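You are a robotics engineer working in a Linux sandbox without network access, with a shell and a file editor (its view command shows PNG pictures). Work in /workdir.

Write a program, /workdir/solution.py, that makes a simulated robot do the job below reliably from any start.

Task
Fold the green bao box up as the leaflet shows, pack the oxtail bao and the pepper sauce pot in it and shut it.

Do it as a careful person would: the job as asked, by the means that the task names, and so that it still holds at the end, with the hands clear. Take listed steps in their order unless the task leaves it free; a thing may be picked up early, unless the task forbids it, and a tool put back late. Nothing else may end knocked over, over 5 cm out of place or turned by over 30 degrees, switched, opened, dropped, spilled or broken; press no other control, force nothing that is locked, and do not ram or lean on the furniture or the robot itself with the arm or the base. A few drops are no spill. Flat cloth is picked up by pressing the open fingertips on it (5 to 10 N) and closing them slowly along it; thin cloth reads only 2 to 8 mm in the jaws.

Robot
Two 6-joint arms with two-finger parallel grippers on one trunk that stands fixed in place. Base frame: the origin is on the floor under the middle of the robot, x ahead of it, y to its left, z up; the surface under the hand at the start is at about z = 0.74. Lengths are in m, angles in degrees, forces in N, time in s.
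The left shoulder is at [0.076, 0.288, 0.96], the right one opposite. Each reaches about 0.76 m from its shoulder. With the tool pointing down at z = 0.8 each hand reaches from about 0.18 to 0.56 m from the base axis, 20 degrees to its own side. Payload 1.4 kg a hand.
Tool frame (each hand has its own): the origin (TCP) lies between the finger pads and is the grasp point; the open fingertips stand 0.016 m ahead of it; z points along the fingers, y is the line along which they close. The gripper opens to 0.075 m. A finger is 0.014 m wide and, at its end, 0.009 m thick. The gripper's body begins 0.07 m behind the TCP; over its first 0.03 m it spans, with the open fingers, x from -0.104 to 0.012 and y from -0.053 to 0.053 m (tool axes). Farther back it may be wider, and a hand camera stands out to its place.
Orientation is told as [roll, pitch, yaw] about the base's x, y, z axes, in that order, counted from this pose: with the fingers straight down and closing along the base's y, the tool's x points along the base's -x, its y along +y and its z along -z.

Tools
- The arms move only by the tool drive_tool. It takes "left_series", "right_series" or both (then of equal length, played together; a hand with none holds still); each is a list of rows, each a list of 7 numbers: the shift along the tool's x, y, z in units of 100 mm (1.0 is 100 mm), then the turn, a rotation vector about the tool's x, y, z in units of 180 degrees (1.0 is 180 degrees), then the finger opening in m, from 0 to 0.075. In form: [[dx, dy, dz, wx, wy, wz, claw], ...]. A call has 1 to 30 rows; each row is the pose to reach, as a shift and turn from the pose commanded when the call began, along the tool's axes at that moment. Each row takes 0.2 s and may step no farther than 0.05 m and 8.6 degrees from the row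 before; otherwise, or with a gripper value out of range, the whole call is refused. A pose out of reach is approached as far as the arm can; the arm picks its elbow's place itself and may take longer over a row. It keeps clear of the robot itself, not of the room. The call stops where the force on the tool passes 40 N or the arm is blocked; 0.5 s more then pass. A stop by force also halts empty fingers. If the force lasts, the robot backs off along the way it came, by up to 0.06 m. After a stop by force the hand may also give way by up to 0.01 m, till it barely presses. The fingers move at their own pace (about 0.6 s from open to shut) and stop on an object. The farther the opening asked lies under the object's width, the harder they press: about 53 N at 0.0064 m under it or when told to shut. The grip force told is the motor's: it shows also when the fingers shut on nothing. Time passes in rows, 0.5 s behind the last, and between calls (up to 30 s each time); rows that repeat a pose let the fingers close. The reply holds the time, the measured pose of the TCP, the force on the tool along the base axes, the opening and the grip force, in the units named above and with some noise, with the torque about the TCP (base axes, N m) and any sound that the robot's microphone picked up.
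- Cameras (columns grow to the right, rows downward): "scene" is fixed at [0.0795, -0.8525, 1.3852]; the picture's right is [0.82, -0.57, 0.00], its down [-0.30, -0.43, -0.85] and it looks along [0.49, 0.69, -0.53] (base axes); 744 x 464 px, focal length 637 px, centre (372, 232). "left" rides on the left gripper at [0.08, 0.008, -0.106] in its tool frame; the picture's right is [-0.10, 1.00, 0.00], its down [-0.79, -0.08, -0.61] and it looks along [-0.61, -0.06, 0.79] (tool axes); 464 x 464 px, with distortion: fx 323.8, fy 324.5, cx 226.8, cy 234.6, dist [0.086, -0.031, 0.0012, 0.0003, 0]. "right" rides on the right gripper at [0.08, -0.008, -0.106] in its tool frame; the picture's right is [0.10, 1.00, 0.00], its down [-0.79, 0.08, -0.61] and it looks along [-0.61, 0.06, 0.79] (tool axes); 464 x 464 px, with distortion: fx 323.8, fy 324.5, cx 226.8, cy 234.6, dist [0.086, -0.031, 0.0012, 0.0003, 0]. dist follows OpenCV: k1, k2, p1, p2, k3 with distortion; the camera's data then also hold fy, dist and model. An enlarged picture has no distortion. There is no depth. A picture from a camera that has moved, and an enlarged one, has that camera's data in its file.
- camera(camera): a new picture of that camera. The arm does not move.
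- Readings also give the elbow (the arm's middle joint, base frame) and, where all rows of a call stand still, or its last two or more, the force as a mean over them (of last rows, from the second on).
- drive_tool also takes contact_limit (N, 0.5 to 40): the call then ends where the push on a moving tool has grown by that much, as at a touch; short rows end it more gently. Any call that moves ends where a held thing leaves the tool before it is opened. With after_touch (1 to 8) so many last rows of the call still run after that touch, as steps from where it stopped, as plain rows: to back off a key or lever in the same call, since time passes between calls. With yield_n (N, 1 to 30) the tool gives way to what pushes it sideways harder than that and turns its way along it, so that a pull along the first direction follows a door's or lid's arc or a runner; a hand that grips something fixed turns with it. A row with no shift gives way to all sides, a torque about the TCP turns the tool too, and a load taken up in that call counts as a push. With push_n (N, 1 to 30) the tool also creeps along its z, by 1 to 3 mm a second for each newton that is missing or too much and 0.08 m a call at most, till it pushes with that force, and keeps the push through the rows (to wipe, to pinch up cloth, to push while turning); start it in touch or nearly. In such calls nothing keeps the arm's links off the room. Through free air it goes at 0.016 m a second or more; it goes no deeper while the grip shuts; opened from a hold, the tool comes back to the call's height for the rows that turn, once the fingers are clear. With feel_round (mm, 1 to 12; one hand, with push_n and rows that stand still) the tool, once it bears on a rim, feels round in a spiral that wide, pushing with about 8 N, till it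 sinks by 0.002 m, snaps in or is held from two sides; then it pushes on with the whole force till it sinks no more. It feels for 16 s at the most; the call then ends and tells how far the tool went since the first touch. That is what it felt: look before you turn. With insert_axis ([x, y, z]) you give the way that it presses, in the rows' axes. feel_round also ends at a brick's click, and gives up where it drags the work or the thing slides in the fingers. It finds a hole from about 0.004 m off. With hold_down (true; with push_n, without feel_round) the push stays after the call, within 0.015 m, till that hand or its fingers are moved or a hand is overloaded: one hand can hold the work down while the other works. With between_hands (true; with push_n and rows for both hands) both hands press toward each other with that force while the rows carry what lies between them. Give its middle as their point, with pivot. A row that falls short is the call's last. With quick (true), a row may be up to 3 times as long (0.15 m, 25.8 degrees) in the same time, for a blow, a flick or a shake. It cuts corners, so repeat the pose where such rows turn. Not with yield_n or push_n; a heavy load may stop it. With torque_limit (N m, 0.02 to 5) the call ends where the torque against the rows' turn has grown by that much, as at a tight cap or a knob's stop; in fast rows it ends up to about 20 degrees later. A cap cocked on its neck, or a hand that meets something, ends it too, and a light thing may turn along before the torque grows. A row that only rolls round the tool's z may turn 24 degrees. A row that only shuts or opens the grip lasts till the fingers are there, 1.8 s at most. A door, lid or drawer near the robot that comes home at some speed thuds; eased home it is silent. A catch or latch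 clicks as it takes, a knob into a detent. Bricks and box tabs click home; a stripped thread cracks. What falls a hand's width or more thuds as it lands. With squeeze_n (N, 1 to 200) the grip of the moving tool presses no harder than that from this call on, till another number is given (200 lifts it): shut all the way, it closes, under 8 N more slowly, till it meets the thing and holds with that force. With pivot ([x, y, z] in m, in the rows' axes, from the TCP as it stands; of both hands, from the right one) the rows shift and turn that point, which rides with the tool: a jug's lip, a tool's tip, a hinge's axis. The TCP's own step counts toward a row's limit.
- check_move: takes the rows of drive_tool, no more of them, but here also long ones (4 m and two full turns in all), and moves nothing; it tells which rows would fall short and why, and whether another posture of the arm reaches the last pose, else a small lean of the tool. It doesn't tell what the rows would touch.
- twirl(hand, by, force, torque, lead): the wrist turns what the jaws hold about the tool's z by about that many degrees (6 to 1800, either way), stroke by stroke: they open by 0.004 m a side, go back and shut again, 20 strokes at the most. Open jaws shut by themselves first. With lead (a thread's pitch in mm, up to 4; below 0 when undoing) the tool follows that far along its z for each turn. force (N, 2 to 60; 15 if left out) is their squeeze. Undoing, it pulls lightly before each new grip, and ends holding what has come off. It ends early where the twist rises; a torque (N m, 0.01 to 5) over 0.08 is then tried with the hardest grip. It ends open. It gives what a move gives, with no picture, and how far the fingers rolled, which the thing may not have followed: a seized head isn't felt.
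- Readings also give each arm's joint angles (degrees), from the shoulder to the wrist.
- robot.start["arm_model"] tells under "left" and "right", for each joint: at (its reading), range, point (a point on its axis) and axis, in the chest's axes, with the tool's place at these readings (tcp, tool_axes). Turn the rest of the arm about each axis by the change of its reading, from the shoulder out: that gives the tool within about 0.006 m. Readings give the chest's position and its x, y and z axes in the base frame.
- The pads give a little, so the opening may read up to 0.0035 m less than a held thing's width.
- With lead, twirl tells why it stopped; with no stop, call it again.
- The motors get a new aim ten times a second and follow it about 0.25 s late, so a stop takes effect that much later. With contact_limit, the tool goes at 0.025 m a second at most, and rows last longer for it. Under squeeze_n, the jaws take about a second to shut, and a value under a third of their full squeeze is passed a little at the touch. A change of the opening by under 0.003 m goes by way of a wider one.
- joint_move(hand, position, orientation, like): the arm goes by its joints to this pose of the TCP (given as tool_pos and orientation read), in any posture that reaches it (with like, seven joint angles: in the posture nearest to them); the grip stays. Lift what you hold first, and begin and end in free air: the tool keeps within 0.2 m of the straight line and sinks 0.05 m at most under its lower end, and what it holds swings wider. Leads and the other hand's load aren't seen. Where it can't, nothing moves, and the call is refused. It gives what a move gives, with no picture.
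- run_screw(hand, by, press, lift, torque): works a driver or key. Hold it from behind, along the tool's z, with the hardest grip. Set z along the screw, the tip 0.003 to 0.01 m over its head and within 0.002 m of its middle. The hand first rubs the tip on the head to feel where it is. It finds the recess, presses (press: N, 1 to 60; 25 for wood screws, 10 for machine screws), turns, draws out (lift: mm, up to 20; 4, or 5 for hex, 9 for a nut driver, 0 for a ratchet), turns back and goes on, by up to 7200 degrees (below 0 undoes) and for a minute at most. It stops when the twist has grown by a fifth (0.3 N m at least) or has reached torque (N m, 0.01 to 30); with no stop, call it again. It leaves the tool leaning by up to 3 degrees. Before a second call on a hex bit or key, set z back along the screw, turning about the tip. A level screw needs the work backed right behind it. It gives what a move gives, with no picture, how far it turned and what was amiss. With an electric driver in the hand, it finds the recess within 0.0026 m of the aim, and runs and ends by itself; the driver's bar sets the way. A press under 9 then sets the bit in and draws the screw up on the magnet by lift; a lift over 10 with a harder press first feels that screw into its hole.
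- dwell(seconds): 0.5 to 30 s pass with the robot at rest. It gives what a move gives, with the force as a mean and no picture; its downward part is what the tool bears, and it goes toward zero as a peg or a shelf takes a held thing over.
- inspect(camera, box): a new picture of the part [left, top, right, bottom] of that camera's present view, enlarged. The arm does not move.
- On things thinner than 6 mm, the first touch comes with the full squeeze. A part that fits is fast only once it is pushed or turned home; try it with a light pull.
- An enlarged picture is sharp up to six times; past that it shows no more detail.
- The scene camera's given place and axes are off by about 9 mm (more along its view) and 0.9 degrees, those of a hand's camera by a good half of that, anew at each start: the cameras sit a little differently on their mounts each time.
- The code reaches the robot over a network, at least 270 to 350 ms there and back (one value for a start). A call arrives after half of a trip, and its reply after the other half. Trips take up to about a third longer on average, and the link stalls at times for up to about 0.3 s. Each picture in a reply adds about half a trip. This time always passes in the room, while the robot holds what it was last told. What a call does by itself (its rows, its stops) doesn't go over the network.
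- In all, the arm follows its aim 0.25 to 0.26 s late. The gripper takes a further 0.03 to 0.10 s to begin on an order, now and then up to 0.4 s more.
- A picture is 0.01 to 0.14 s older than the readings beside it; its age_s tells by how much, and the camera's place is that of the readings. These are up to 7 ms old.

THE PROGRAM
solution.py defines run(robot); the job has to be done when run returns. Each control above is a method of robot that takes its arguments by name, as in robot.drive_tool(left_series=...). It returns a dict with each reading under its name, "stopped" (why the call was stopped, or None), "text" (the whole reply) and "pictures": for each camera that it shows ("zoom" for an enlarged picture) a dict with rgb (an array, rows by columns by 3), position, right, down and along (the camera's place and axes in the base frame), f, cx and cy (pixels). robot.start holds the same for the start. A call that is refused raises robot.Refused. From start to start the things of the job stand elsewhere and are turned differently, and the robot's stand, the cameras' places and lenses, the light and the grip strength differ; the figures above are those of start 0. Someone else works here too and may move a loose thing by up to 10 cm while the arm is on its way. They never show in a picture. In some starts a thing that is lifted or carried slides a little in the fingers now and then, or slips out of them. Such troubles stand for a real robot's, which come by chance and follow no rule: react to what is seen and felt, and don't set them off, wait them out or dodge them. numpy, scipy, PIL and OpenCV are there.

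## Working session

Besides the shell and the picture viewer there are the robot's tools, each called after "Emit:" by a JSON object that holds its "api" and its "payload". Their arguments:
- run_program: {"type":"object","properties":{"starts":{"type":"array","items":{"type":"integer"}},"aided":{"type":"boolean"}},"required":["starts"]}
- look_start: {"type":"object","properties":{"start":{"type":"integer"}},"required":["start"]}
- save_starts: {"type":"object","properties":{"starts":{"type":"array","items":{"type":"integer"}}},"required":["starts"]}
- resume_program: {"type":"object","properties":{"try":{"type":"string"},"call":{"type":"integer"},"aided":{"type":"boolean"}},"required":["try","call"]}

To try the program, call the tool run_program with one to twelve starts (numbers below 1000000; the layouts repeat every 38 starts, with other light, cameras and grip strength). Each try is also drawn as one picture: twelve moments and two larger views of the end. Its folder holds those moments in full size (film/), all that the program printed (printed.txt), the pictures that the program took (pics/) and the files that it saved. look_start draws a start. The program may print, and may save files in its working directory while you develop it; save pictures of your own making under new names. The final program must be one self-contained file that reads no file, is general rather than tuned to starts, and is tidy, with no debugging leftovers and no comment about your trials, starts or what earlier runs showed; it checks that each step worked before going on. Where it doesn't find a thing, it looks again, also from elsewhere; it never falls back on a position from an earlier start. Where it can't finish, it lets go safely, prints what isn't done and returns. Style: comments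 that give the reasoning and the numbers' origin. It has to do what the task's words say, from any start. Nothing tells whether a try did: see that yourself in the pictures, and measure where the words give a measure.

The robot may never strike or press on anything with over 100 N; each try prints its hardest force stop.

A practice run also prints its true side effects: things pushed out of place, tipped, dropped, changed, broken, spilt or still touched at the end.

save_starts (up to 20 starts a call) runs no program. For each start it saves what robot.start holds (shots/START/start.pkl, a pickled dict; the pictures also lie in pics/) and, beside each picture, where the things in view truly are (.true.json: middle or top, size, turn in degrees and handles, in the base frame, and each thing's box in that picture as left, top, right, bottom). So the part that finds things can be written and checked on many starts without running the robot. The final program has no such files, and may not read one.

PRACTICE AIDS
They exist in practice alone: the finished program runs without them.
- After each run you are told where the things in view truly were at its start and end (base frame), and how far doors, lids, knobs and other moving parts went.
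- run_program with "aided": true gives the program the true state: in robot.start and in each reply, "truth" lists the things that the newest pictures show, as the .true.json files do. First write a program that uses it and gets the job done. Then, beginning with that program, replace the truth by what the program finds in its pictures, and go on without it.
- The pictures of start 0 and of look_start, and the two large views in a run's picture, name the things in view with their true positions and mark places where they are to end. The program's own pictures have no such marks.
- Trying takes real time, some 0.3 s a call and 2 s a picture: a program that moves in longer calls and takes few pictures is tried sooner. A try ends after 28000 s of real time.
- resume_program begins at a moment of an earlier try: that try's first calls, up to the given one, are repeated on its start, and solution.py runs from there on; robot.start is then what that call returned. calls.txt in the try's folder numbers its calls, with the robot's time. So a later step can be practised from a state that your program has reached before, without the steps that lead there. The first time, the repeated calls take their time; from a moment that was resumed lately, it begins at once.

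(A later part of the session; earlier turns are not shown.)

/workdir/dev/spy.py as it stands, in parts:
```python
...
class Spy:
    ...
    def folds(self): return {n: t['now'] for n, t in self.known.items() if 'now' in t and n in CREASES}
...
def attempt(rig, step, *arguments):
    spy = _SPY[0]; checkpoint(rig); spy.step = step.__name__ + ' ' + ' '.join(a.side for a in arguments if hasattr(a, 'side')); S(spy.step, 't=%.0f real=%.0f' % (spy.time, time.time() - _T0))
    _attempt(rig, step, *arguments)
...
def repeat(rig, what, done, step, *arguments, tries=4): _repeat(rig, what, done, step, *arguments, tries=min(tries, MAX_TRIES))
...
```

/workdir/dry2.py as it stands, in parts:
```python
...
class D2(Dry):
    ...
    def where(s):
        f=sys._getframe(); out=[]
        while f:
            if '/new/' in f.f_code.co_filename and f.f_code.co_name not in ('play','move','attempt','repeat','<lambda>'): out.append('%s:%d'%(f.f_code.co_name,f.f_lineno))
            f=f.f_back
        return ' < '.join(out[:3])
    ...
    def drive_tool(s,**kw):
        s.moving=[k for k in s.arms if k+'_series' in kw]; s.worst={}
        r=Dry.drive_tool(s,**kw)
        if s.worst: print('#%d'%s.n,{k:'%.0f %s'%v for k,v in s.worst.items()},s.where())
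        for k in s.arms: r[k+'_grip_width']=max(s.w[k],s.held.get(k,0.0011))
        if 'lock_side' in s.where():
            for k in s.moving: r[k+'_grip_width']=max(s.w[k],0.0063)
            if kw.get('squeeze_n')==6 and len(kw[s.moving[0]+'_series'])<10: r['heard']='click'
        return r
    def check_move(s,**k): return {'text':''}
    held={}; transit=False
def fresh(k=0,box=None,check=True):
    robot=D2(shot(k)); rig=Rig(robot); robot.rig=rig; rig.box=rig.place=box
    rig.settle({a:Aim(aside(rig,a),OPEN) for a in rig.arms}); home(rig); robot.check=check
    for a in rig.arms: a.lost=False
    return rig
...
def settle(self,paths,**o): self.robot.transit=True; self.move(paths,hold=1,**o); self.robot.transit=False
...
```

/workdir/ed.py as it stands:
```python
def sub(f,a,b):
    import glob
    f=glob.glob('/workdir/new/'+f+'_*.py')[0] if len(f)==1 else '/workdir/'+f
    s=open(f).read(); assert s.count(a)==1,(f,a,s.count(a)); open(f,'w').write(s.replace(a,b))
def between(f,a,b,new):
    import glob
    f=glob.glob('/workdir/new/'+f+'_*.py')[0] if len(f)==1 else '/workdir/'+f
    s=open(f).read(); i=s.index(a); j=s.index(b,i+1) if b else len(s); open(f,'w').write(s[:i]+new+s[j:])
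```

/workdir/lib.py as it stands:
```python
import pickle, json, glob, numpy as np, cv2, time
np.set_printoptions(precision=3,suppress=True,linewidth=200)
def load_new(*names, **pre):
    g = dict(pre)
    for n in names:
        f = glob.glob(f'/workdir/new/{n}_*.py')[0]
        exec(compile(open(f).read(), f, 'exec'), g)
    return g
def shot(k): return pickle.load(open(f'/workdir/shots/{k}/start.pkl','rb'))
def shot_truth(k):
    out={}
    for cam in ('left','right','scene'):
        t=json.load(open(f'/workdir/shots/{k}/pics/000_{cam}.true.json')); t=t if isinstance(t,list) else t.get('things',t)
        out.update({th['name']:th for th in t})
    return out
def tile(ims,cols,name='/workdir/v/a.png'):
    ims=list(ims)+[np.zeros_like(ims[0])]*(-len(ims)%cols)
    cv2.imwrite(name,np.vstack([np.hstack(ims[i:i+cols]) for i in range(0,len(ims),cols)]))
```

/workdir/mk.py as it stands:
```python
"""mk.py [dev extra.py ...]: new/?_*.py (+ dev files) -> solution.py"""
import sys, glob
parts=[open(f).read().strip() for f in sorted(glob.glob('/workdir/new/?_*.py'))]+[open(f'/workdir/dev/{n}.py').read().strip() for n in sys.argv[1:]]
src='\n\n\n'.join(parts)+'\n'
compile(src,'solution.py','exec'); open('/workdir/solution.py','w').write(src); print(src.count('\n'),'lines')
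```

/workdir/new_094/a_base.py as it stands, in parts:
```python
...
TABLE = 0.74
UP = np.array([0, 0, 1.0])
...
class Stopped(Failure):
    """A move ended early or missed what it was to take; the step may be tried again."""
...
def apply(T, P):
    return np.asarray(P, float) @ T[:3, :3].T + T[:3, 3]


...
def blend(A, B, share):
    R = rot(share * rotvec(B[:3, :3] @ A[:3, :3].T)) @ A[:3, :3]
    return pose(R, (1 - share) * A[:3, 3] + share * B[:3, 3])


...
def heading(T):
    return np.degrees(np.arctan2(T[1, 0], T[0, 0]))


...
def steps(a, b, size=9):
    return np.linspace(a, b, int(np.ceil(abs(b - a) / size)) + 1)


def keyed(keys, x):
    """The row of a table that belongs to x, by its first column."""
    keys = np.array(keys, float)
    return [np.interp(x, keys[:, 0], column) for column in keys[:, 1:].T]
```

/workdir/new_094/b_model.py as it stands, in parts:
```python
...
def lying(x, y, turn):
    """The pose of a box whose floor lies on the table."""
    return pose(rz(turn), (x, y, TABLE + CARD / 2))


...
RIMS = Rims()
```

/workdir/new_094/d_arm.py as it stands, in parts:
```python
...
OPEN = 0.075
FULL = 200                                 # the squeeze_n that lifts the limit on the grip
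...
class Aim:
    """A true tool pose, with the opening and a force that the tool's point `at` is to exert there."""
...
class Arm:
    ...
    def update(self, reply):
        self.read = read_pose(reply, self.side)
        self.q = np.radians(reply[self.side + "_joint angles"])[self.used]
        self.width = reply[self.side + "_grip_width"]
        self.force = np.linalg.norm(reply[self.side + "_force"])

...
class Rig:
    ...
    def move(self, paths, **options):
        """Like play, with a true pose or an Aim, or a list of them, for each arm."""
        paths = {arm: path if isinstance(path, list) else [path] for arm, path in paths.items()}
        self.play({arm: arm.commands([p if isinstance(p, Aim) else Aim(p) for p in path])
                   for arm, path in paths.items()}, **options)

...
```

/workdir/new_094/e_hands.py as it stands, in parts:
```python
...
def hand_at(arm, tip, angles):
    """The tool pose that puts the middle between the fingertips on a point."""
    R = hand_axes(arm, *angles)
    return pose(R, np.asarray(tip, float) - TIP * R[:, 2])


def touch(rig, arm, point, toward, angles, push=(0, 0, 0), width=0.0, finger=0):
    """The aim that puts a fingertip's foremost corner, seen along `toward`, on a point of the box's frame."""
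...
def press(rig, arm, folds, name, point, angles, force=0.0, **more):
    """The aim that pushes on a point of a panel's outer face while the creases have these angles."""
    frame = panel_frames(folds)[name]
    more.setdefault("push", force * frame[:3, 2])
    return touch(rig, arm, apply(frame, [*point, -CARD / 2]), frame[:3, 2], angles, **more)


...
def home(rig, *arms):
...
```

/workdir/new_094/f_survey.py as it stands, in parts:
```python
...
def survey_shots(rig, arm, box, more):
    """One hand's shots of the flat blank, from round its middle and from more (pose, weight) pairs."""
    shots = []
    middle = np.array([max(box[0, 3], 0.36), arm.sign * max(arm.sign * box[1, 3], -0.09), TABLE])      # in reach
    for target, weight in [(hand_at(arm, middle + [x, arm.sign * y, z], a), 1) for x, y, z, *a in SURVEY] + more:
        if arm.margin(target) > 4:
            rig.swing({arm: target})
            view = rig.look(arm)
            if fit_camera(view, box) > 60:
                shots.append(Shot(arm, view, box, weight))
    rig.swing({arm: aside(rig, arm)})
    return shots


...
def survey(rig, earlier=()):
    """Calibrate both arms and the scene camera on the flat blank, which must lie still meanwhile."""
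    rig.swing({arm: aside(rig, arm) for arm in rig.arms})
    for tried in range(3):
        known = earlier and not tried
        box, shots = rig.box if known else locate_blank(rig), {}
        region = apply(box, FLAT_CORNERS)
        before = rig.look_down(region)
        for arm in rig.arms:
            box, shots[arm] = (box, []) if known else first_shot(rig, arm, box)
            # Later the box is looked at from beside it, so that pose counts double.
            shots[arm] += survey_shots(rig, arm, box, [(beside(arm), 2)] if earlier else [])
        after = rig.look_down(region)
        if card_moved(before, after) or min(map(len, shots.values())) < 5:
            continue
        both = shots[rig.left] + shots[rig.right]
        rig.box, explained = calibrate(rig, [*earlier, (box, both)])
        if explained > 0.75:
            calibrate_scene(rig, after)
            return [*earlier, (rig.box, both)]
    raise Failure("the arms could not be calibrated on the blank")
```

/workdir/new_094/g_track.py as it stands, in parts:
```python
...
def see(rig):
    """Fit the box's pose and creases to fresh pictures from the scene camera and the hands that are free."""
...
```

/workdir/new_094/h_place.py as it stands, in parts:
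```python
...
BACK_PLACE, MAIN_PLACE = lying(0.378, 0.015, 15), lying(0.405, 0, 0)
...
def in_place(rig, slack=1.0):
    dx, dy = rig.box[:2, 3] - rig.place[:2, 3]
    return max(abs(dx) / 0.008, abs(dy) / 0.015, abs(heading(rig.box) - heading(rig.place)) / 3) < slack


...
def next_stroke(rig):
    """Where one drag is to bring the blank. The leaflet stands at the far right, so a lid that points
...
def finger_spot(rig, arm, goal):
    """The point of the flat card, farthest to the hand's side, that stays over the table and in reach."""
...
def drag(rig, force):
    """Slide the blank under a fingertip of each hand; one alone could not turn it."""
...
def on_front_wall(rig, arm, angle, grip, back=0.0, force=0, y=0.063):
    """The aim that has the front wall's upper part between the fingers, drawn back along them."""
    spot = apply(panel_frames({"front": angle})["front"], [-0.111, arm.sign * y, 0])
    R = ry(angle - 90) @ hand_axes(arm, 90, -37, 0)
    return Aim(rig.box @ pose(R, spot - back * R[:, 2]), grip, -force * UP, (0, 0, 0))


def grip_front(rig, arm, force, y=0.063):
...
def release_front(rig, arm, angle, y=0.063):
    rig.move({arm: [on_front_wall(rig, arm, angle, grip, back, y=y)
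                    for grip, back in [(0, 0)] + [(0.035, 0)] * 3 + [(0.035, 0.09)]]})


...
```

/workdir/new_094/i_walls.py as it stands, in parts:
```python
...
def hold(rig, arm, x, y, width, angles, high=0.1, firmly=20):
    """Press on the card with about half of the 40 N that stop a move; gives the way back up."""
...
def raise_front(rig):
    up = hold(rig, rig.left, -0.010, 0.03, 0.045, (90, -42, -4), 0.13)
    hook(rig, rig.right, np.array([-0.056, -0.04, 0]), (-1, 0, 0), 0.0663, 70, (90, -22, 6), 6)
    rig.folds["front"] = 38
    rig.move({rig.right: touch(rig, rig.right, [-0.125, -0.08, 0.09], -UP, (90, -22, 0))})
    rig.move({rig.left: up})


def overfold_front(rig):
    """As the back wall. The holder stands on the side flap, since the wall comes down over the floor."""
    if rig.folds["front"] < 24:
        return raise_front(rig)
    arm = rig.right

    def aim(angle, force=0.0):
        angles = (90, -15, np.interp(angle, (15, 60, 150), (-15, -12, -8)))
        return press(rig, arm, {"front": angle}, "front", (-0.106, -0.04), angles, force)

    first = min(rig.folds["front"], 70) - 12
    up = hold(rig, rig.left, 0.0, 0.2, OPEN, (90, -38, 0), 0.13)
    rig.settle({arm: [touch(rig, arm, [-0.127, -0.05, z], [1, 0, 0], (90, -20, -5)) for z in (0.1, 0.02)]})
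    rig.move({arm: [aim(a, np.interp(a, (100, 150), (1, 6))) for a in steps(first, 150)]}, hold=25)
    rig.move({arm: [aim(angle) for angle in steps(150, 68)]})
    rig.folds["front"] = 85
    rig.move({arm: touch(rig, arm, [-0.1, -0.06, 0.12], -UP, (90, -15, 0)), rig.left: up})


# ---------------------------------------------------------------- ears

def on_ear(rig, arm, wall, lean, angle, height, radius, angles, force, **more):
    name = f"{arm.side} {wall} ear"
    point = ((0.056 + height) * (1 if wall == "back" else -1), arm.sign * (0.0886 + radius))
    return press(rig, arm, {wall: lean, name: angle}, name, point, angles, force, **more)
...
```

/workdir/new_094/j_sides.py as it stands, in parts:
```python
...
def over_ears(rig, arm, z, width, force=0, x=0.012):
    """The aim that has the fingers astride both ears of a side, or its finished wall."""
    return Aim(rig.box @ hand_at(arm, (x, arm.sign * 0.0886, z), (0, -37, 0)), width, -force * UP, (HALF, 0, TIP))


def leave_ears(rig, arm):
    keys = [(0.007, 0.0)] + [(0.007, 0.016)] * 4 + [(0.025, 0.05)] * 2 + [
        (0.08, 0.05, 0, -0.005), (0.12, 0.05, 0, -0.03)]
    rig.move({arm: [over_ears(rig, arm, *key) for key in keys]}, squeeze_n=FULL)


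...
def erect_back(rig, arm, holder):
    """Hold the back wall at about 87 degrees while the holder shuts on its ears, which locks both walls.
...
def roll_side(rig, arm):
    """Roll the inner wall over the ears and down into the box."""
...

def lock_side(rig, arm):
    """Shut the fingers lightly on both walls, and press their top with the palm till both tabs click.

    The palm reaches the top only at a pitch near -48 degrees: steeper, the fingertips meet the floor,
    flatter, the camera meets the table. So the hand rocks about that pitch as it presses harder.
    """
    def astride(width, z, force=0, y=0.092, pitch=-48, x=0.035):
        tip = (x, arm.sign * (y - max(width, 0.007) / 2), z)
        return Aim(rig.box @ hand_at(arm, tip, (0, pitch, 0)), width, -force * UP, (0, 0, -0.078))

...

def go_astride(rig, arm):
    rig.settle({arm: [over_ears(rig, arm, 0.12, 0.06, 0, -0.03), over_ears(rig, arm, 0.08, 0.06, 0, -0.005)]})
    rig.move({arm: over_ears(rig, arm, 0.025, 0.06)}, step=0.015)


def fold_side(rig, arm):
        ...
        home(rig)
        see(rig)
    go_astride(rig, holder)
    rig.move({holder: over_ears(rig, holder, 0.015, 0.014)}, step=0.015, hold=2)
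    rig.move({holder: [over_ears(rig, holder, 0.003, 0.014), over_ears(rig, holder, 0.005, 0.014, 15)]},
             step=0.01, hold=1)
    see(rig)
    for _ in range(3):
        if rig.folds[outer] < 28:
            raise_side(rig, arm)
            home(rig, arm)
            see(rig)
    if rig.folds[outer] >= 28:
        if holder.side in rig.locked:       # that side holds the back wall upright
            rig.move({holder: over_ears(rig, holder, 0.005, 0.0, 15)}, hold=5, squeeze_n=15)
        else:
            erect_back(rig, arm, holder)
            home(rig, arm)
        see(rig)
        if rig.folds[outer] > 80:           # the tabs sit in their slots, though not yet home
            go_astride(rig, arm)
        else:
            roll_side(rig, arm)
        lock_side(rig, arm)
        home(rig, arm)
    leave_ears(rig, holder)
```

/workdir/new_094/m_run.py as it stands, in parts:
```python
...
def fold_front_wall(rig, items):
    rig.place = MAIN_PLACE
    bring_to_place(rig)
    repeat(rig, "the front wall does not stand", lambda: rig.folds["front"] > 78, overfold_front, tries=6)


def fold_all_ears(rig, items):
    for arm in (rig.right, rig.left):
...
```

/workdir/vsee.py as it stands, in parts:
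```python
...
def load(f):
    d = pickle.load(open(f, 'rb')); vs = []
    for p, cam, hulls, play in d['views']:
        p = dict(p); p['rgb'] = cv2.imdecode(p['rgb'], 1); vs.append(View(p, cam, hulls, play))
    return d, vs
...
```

```bash
cd /workdir; python3 - <<'E'
from ed import *
sub('f','''    middle = np.array([max(box[0, 3], 0.36), arm.sign * max(arm.sign * box[1, 3], -0.09), TABLE])      # in reach
''','''    ahead = np.clip(box[0, 3], 0.36, 0.45)       # the farther ahead, the less a hand reaches across
    across = np.interp(ahead, (0.41, 0.45), (0.09, 0.05))
    middle = np.array([ahead, arm.sign * max(arm.sign * box[1, 3], -across), TABLE])
''')
sub('f','min(map(len, shots.values())) < 5:','min(map(len, shots.values())) < 5 - tried:')
E
cat > t_drag.py <<'E'
from dry2 import *
import pickle
for x,y,h in ((0.518,-0.158,105),(0.52,0.2,-100),(0.5,-0.15,-20)):
    rig=fresh(34,BACK_PLACE); rig.box=lying(x,y,h); rig.robot.check=True; print('from',x,y,h)
    for n in range(8):
        if in_place(rig): break
        goal=blend(rig.box,next_stroke(rig),1.25); sp={a.side:(np.round(apply(rig.box,finger_spot(rig,a,goal))[:2],2),np.round(apply(goal,finger_spot(rig,a,goal))[:2],2)) for a in rig.arms}
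        try: drag(rig,9); home(rig)
        except Stopped as e: print('STOP',e)
        P=apply(rig.box,RIMS.point); print('  ',np.round(rig.box[:2,3],3),round(heading(rig.box)),sp,'extent x',P[:,0].min().round(2),P[:,0].max().round(2),'far right',P[P[:,1]<0.03][:,0].max().round(2))
E
python3 t_drag.py 2>&1 | cut -c1-260; python3 - <<'E'
import json
for t in json.load(open('/workdir/shots/34/pics/000_scene.true.json')):
    if not any(w in t['name'] for w in (' wall',' ear',' lid',' wing',' tuck')): print({k:v for k,v in t.items() if k in('name','centre','size','yaw','top')})
E
```

```text
#1 {'left trunk': '-1 camera[0.05 0.5  1.07]', 'right trunk': '-0 camera[ 0.05 -0.5   1.07]'} 
from 0.518 -0.158 105
#8 {'right trunk': '-5 camera[0.17 0.06 0.8 ]'} drag:91
#9 {'right trunk': '-4 camera[0.17 0.06 0.83]'} drag:91
   [0.378 0.015] 75 {'left': (array([0.41, 0.09]), array([0.41, 0.32])), 'right': (array([ 0.5 , -0.16]), array([0.33, 0.06]))} extent x 0.15 0.61 far right 0.61
   [0.378 0.015] 45 {'left': (array([0.33, 0.22]), array([0.47, 0.21])), 'right': (array([ 0.46, -0.1 ]), array([ 0.37, -0.12]))} extent x 0.18 0.63 far right 0.57
   [0.378 0.015] 15 {'left': (array([0.36, 0.16]), array([0.45, 0.14])), 'right': (array([ 0.47, -0.12]), array([ 0.37, -0.14]))} extent x 0.23 0.68 far right 0.68
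#1 {'left trunk': '-1 camera[0.05 0.5  1.07]', 'right trunk': '-0 camera[ 0.05 -0.5   1.07]'} 
from 0.52 0.2 -100
#7 {'left trunk': '-9 camera[0.17 0.05 0.81]'} drag:91
#8 {'left trunk': '-8 camera[0.17 0.07 0.83]'} drag:91
   [0.36 0.12] -70 {'left': (array([0.48, 0.14]), array([0.33, 0.03])), 'right': (array([ 0.42, -0.05]), array([ 0.4 , -0.16]))} extent x 0.13 0.59 far right 0.56
   [0.36 0.12] -40 {'left': (array([0.44, 0.24]), array([0.35, 0.26])), 'right': (array([ 0.32, -0.09]), array([ 0.45, -0.07]))} extent x 0.18 0.63 far right 0.63
   [0.36 0.12] -10 {'left': (array([0.47, 0.29]), array([0.34, 0.33])), 'right': (array([0.31, 0.  ]), array([ 0.39, -0.01]))} extent x 0.22 0.66 far right 0.64
   [0.36 0.12] 10 {'left': (array([0.42, 0.32]), array([0.33, 0.32])), 'right': (array([ 0.33, -0.08]), array([ 0.42, -0.08]))} extent x 0.22 0.66 far right 0.59
   [0.378 0.015] 15 {'left': (array([0.35, 0.33]), array([0.35, 0.19])), 'right': (array([ 0.37, -0.09]), array([ 0.42, -0.22]))} extent x 0.23 0.68 far right 0.68
#1 {'left trunk': '-1 camera[0.05 0.5  1.07]', 'right trunk': '-0 camera[ 0.05 -0.5   1.07]'} 
from 0.5 -0.15 -20
   [0.36 0.12] -10 {'left': (array([0.55, 0.05]), array([0.33, 0.39])), 'right': (array([ 0.46, -0.33]), array([0.33, 0.  ]))} extent x 0.22 0.66 far right 0.64
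   [0.36 0.12] 10 {'left': (array([0.42, 0.32]), array([0.33, 0.32])), 'right': (array([ 0.33, -0.08]), array([ 0.42, -0.08]))} extent x 0.22 0.66 far right 0.59
   [0.378 0.015] 15 {'left': (array([0.35, 0.33]), array([0.35, 0.19])), 'right': (array([ 0.37, -0.09]), array([ 0.42, -0.22]))} extent x 0.23 0.68 far right 0.68Traceback (most recent call last):
  File "<stdin>", line 3, in <module>
  File "<stdin>", line 3, in <genexpr>
TypeError: string indices must be integers, not 'str'
```

```bash
cd /workdir; head -40 dev/faults.py; cat dev/faults.txt; cat sum.sh lg.sh; grep -n "overfold_front" -A0 runs/092_start25/log.txt | head -20
```

```text
def _take():
    for k in range(99):
        try: os.mkdir('/workdir/dev/lock/%d' % k); return k
        except FileExistsError: pass
_PLAN = [l.split() for l in open('/workdir/dev/faults.txt')]
_TODO = []
_begin = begin
def begin(robot):
    r = _begin(robot); _TODO.extend(_PLAN[_take() % len(_PLAN)]); S('FAULTS', *_TODO); return r
def once(name):
    if name in _TODO: _TODO.remove(name); S('FAULT', name); return True
_ABORT = [None]
_move = Rig.move
def _m(self, paths, **o):
    _move(self, paths, **o)
    if _ABORT[0]:
        names = []; f = sys._getframe(1)
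        while f: names.append(f.f_code.co_name); f = f.f_back
        if _ABORT[0][0] in names and 'settle' not in names:
            _ABORT[0][1] -= 1
            if _ABORT[0][1] == 0:
                _ABORT[0] = None
                for a in self.arms: a.command, a.lost = a.read, True
                raise Stopped('provoked')
Rig.move = _m
def _wrap(name):
    inner = globals()[name]
    def wrapped(rig, *a, **k):
        for t in list(_TODO):
            p = t.split(':')
            if p[0] == 'abort' and p[1] == name: once(t); _ABORT[0] = [name, int(p[2])]; break
        return inner(rig, *a, **k)
    wrapped.__name__ = name; globals()[name] = wrapped
for _n in ('shut_lid', 'fold_wing', 'fold_back_ear', 'fold_front_ear', 'raise_side', 'overfold_back', 'overfold_front', 'lock_side', 'fold_lid_flaps', 'raise_back', 'erect_back'): _wrap(_n)
_roll = roll_side
def roll_side(rig, arm):
    if once('crush:' + arm.side):
        keys = [(y - 0.016 * (k > 4), *rest) for k, (y, *rest) in enumerate(ROLL_PATH)][:-1]
        rig.settle({arm: rolling(rig, arm, *keys[:2])}); rig.move({arm: rolling(rig, arm, *keys[2:])}, step=0.012, hold=1)
        raise Stopped('provoked')
none
outside
abort:shut_lid:8
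drop:pot:95 outside
abort:overfold_back:4 abort:erect_back:1 drop:bao:100
drop:bao:140 shove:lid:25:-10:3
drop:pot:130 outside
drop:bao:200
#!/bin/bash
# sum.sh [run number] [grep -v pattern]: the summaries of a batch
cd /workdir; N=${1:-$(ls runs | tail -1 | cut -d_ -f1)}
for R in runs/${N}_*; do echo "#### $R"; grep -v "${2:-^$}" $R/sum.txt | cut -c1-${W:-170}; done
#!/bin/bash
# lg.sh run_start from to
awk -v a=$2 -v b=$3 '{ if (match($0,/^#[0-9]+/)) n=substr($0,2,RLENGTH-1)+0; if (n>=a && n<=b) print }' /workdir/runs/$1/log.txt | grep -v "fit_camera\| check \|calib" | sed -E 's/, /,/g; s/:[0-9]+ / /' | cut -c1-${W:-170}
261:== overfold_front  t=492 real=744
--
276:== overfold_front  t=524 real=788
--
290:== overfold_front  t=557 real=835
--
293:#261 overfold_front:1340 R [-138, -48, 18] F [0, 1, 1] w0.0 
294:#262 overfold_front:1341 R [-30, -46, 24] F [-5, -2, 6] w0.0 front=145 lfe=-8 rfe=-8
295:#263 overfold_front:1341 R [-30, -46, 24] F [-4, -2, 6] w0.0 
296:#264 overfold_front:1342 R [-86, -43, 42] F [1, 0, 1] w0.0 front=85 lfe=-1 rfe=-1
297:#265 overfold_front:1344 L [4, 193, 135] F [-1, 0, -2] w74.8 R [-100, -52, 122] F [0, 1, -1] w0.0 
```

```bash
cd /workdir; python3 - <<'E'
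from ed import *
between('i','def overfold_front(','# ---------------------------------------------------------------- ears','''def overfold_front(rig):
    """As the back wall. The holder stands on the side flap, since the wall comes down over the floor.

    From so far out it can't keep the box from turning, so the finger pushes more down than ahead.
    """
    if rig.folds["front"] < 24:
        return raise_front(rig)
    arm = rig.right

    def aim(angle, push=(0, 0, 0)):
        angles = (90, -15, np.interp(angle, (15, 60, 150), (-15, -12, -8)))
        return press(rig, arm, {"front": angle}, "front", (-0.106, -0.04), angles, push=push)

    first = min(rig.folds["front"], 70) - 12
    up = hold(rig, rig.left, 0.0, 0.2, OPEN, (90, -38, 0), 0.13, firmly=23)
    rig.settle({arm: [touch(rig, arm, [-0.127, -0.05, z], [1, 0, 0], (90, -20, -5)) for z in (0.1, 0.02)]})
    rig.move({arm: [aim(a, keyed([(100, 1, 0, 0), (130, 2.5, 0, -2.5), (150, 3, 0, -7.5)], a))
                    for a in steps(first, 150)]}, hold=25)
    rig.move({arm: [aim(angle) for angle in steps(150, 68)]})
    rig.folds["front"] = 85
    rig.move({arm: touch(rig, arm, [-0.1, -0.06, 0.12], -UP, (90, -15, 0)), rig.left: up})


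''')
sub('m','''    repeat(rig, "the front wall does not stand", lambda: rig.folds["front"] > 78, overfold_front, tries=6)
''','''    repeat(rig, "the front wall does not stand", lambda: rig.folds["front"] > 78, overfold_front, tries=6)
    if rig.folds["front"] < 84:       # the side walls lock more easily the less it leans out
        attempt(rig, overfold_front)
''')
between('j','def lock_side(','def go_astride','''def astride(rig, arm, width, z, force=0, y=0.092, pitch=-48, x=0.035):
    """The aim that has the rolled wall between the fingers, the outer one at y, and the palm over its top."""
    tip = (x, arm.sign * (y - max(width, 0.007) / 2), z)
    return Aim(rig.box @ hand_at(arm, tip, (0, pitch, 0)), width, -force * UP, (0, 0, -0.078))


def pinch_side(rig, arm):
    """Shut the fingers lightly on the outer and the inner wall, which brings the tabs over their slots."""
    rig.move({arm: astride(rig, arm, 0.040, 0.025, 0, 0.100, -40, 0.008)}, step=0.01)
    rig.move({arm: astride(rig, arm, 0.024, 0.025, 0, 0.092, -40, 0.008)}, hold=2)
    rig.move({arm: astride(rig, arm, 0.024, 0.016, 0, 0.1005)}, step=0.01, hold=1)
    for squeeze in (6, 20):        # the tabs may scrape over the floor on their way
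        rig.move({arm: astride(rig, arm, 0.0, 0.016)}, hold=9, squeeze_n=squeeze)
        if arm.width < 0.0085:
            break
    if not 0.004 < arm.width < 0.0085:       # both walls with the ears between them read 6.3 mm
        raise Stopped("the side wall does not close")


def press_side(rig, arm):
    """Press the wall's top with the palm till both tabs click.

    The palm reaches the top only at a pitch near -48 degrees: steeper, the fingertips meet the floor,
    flatter, the camera meets the table. So the hand rocks about that pitch as it presses harder.
    """
    rig.clicks = 0
    for force, pitch in ((20, -48), (27, -48), (28, -51), (28, -45), (32, -48), (36, -48)):
        if rig.clicks < 2 and arm.force < 33:
            rig.move({arm: astride(rig, arm, 0.0, 0.012, force, pitch=pitch)}, step=0.008, hold=3, squeeze_n=6)
    if rig.clicks:
        rig.locked.add(arm.side)
    rig.move({arm: astride(rig, arm, 0.0, 0.014, 3)}, step=0.01)


def leave_side(rig, arm):
    rig.move({arm: astride(rig, arm, 0.03, 0.022, 0, 0.1035)}, step=0.01, hold=2, squeeze_n=FULL)
    rig.folds.update({arm.side + part: 90 for part in (" outer", " top", " inner")})
    rig.move({arm: [over_ears(rig, arm, *key) for key in (
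        (0.03, 0.04), (0.08, 0.05, 0, -0.005), (0.12, 0.05, 0, -0.03))]})
    home(rig, arm)


def lock_side(rig, arm, holder):
    """Lock the rolled wall, and let go with both hands."""
    pinch_side(rig, arm)
    press_side(rig, arm)
    if arm.side in rig.locked:
        leave_side(rig, arm)
        return leave_ears(rig, holder)
    leave_ears(rig, holder)       # a front wall that leans out holds the top up with its ear: stand it upright
    home(rig, holder)
    grip_front(rig, holder, 8)
    rig.move({holder: on_front_wall(rig, holder, 92, 0.0, 0, 10)}, step=0.012, hold=3)
    press_side(rig, arm)
    leave_side(rig, arm)
    release_front(rig, holder, 90)


''')
between('j','    if rig.folds[outer] >= 28:\n',None,'''    if rig.folds[outer] < 28:
        return leave_ears(rig, holder)
    if holder.side in rig.locked:       # that side holds the back wall upright
        rig.move({holder: over_ears(rig, holder, 0.005, 0.0, 15)}, hold=5, squeeze_n=15)
    else:
        erect_back(rig, arm, holder)
        home(rig, arm)
    see(rig)
    if rig.folds[outer] > 80:           # the tabs sit in their slots, though not yet home
        go_astride(rig, arm)
    else:
        roll_side(rig, arm)
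    lock_side(rig, arm, holder)
''')
s=open('dry2.py').read().replace("if 'lock_side' in s.where():","if 'pinch_side' in s.where() or 'press_side' in s.where():").replace("if kw.get('squeeze_n')==6 and len(kw[s.moving[0]+'_series'])<10: r['heard']='click'","D2.presses+='press_side' in s.where()\n            if kw.get('squeeze_n')==6 and 'press_side' in s.where() and D2.presses%11>6: r['heard']='click'").replace("held={}; transit=False","held={}; transit=False; presses=0")
open('dry2.py','w').write(s)
E
python3 mk.py; python3 dry2.py 0 0 0 side front 2>&1 | cut -c1-200 | tail -40
```

```text
2033 lines
#1 {'right trunk': '-112 body[-0.06 -0.54  1.  ]'} 
#2 {'right trunk': '-98 camera[-0.05 -0.45  1.07]'} swing:236 < home:48
== fold the back wall up
#22 {'left trunk': '-21 j5[0.12 0.2  1.02]'} raise_back:71 < fold_back_wall:19
   96 s
== fold the front wall up
#42 {'left card': '3 j6-tuck'} hold:9 < raise_front:105 < overfold_front:118
#49 {'arms': '4 body-body'} hook:38 < raise_front:106 < overfold_front:118
   50 s
== fold the ears in
   106 s
== fold and lock the side walls
#111 {'left card': '4 tip-1-left inner'} hook:29 < raise_side:41 < fold_side:171
#147 {'right card': '5 tip-1-right front ear'} grip_front:106 < lock_side:145 < fold_side:186
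#165 {'right card': '4 tip+1-right inner'} hook:29 < raise_side:41 < fold_side:171
#196 {'left card': '3 tip+1-left top'} grip_front:106 < lock_side:145 < fold_side:186
   236 s
== pack the bao and the pot
   64 s
== fold the lid's wings and tuck
#238 right margin 2 joint 4 row 16/24  fold_lid_flaps:46 < fold_wings:57
   63 s
== shut the lid
   30 s
```

```bash
cd /workdir; python3 - <<'E'
from ed import *
sub('j','''    grip_front(rig, holder, 8)
    rig.move({holder: on_front_wall(rig, holder, 92, 0.0, 0, 10)}, step=0.012, hold=3)
    press_side(rig, arm)
    leave_side(rig, arm)
    release_front(rig, holder, 90)''','''    grip_front(rig, holder, 8, 0.045)
    rig.move({holder: on_front_wall(rig, holder, 92, 0.0, 0, 10, 0.045)}, step=0.012, hold=3)
    press_side(rig, arm)
    leave_side(rig, arm)
    release_front(rig, holder, 90, 0.045)''')
E
cat > dev/weak.py <<'E'
_begin = begin; WEAK = [False]
def begin(robot):
    r = _begin(robot); b = r[0].tb
    WEAK[0] = any(np.linalg.norm(b[:2, 3] - p) < 0.012 for p in ([0.389, 0.067],)); S('WEAK', WEAK[0]); return r
_steps, _keyed = steps, keyed
def steps(a, b, size=9):
    if WEAK[0] and sys._getframe(1).f_code.co_name == 'overfold_front': a, b = min(a, 139), min(b, 139)
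    return _steps(a, b, size)
def keyed(keys, x):
    if WEAK[0] and keys[0] == (100, 1, 0, 0): return [0.8, 0, -0.6]
    return _keyed(keys, x)
E
python3 dry2.py 0 0 0 side 2>&1 | cut -c1-200 | grep -A8 "and lock"; python3 mk.py spy weak; cp -r new new_095
```

```text
== fold and lock the side walls
#111 {'left card': '4 tip-1-left inner'} hook:29 < raise_side:41 < fold_side:171
#165 {'right card': '4 tip+1-right inner'} hook:29 < raise_side:41 < fold_side:171
   236 s
== pack the bao and the pot
   64 s
== fold the lid's wings and tuck
#238 right margin 2 joint 4 row 16/24  fold_lid_flaps:46 < fold_wings:57
   63 s
2199 lines
```

```bash
cd /workdir && ls new dev && cat mk.py && cat dev/weak.py && head -c 600 solution.py && wc -l solution.py
```

```text
dev:
faults.py
faults.txt
lock
once.py
only0.py
rec.py
resume.txt
spy.py
truth.py
twice.py
weak.py

new:
a_base.py
b_model.py
c_view.py
d_arm.py
e_hands.py
f_survey.py
g_track.py
h_place.py
i_walls.py
j_sides.py
k_items.py
l_lid.py
m_run.py
"""mk.py [dev extra.py ...]: new/?_*.py (+ dev files) -> solution.py"""
import sys, glob
parts=[open(f).read().strip() for f in sorted(glob.glob('/workdir/new/?_*.py'))]+[open(f'/workdir/dev/{n}.py').read().strip() for n in sys.argv[1:]]
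src='\n\n\n'.join(parts)+'\n'
compile(src,'solution.py','exec'); open('/workdir/solution.py','w').write(src); print(src.count('\n'),'lines')
_begin = begin; WEAK = [False]
def begin(robot):
    r = _begin(robot); b = r[0].tb
    WEAK[0] = any(np.linalg.norm(b[:2, 3] - p) < 0.012 for p in ([0.389, 0.067],)); S('WEAK', WEAK[0]); return r
_steps, _keyed = steps, keyed
def steps(a, b, size=9):
    if WEAK[0] and sys._getframe(1).f_code.co_name == 'overfold_front': a, b = min(a, 139), min(b, 139)
    return _steps(a, b, size)
def keyed(keys, x):
    if WEAK[0] and keys[0] == (100, 1, 0, 0): return [0.8, 0, -0.6]
    return _keyed(keys, x)
"""Fold the bao box as its leaflet shows, pack the bao and the sauce pot, and shut the lid.

The card springs back to about 0.55 of the angle that it was folded to, so every crease is folded
far past the right angle. The arms read their own place only to some degrees, so they are first
calibrated on the flat blank. After each step a model of the blank is fitted to the pictures, and
the step is repeated where the fit shows that it did not take.
"""
import re
from itertools import product

import cv2
import numpy as np
from scipy.optimize import least_squares
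from scipy.spatial import cKDTree
fr2199 solution.py
```

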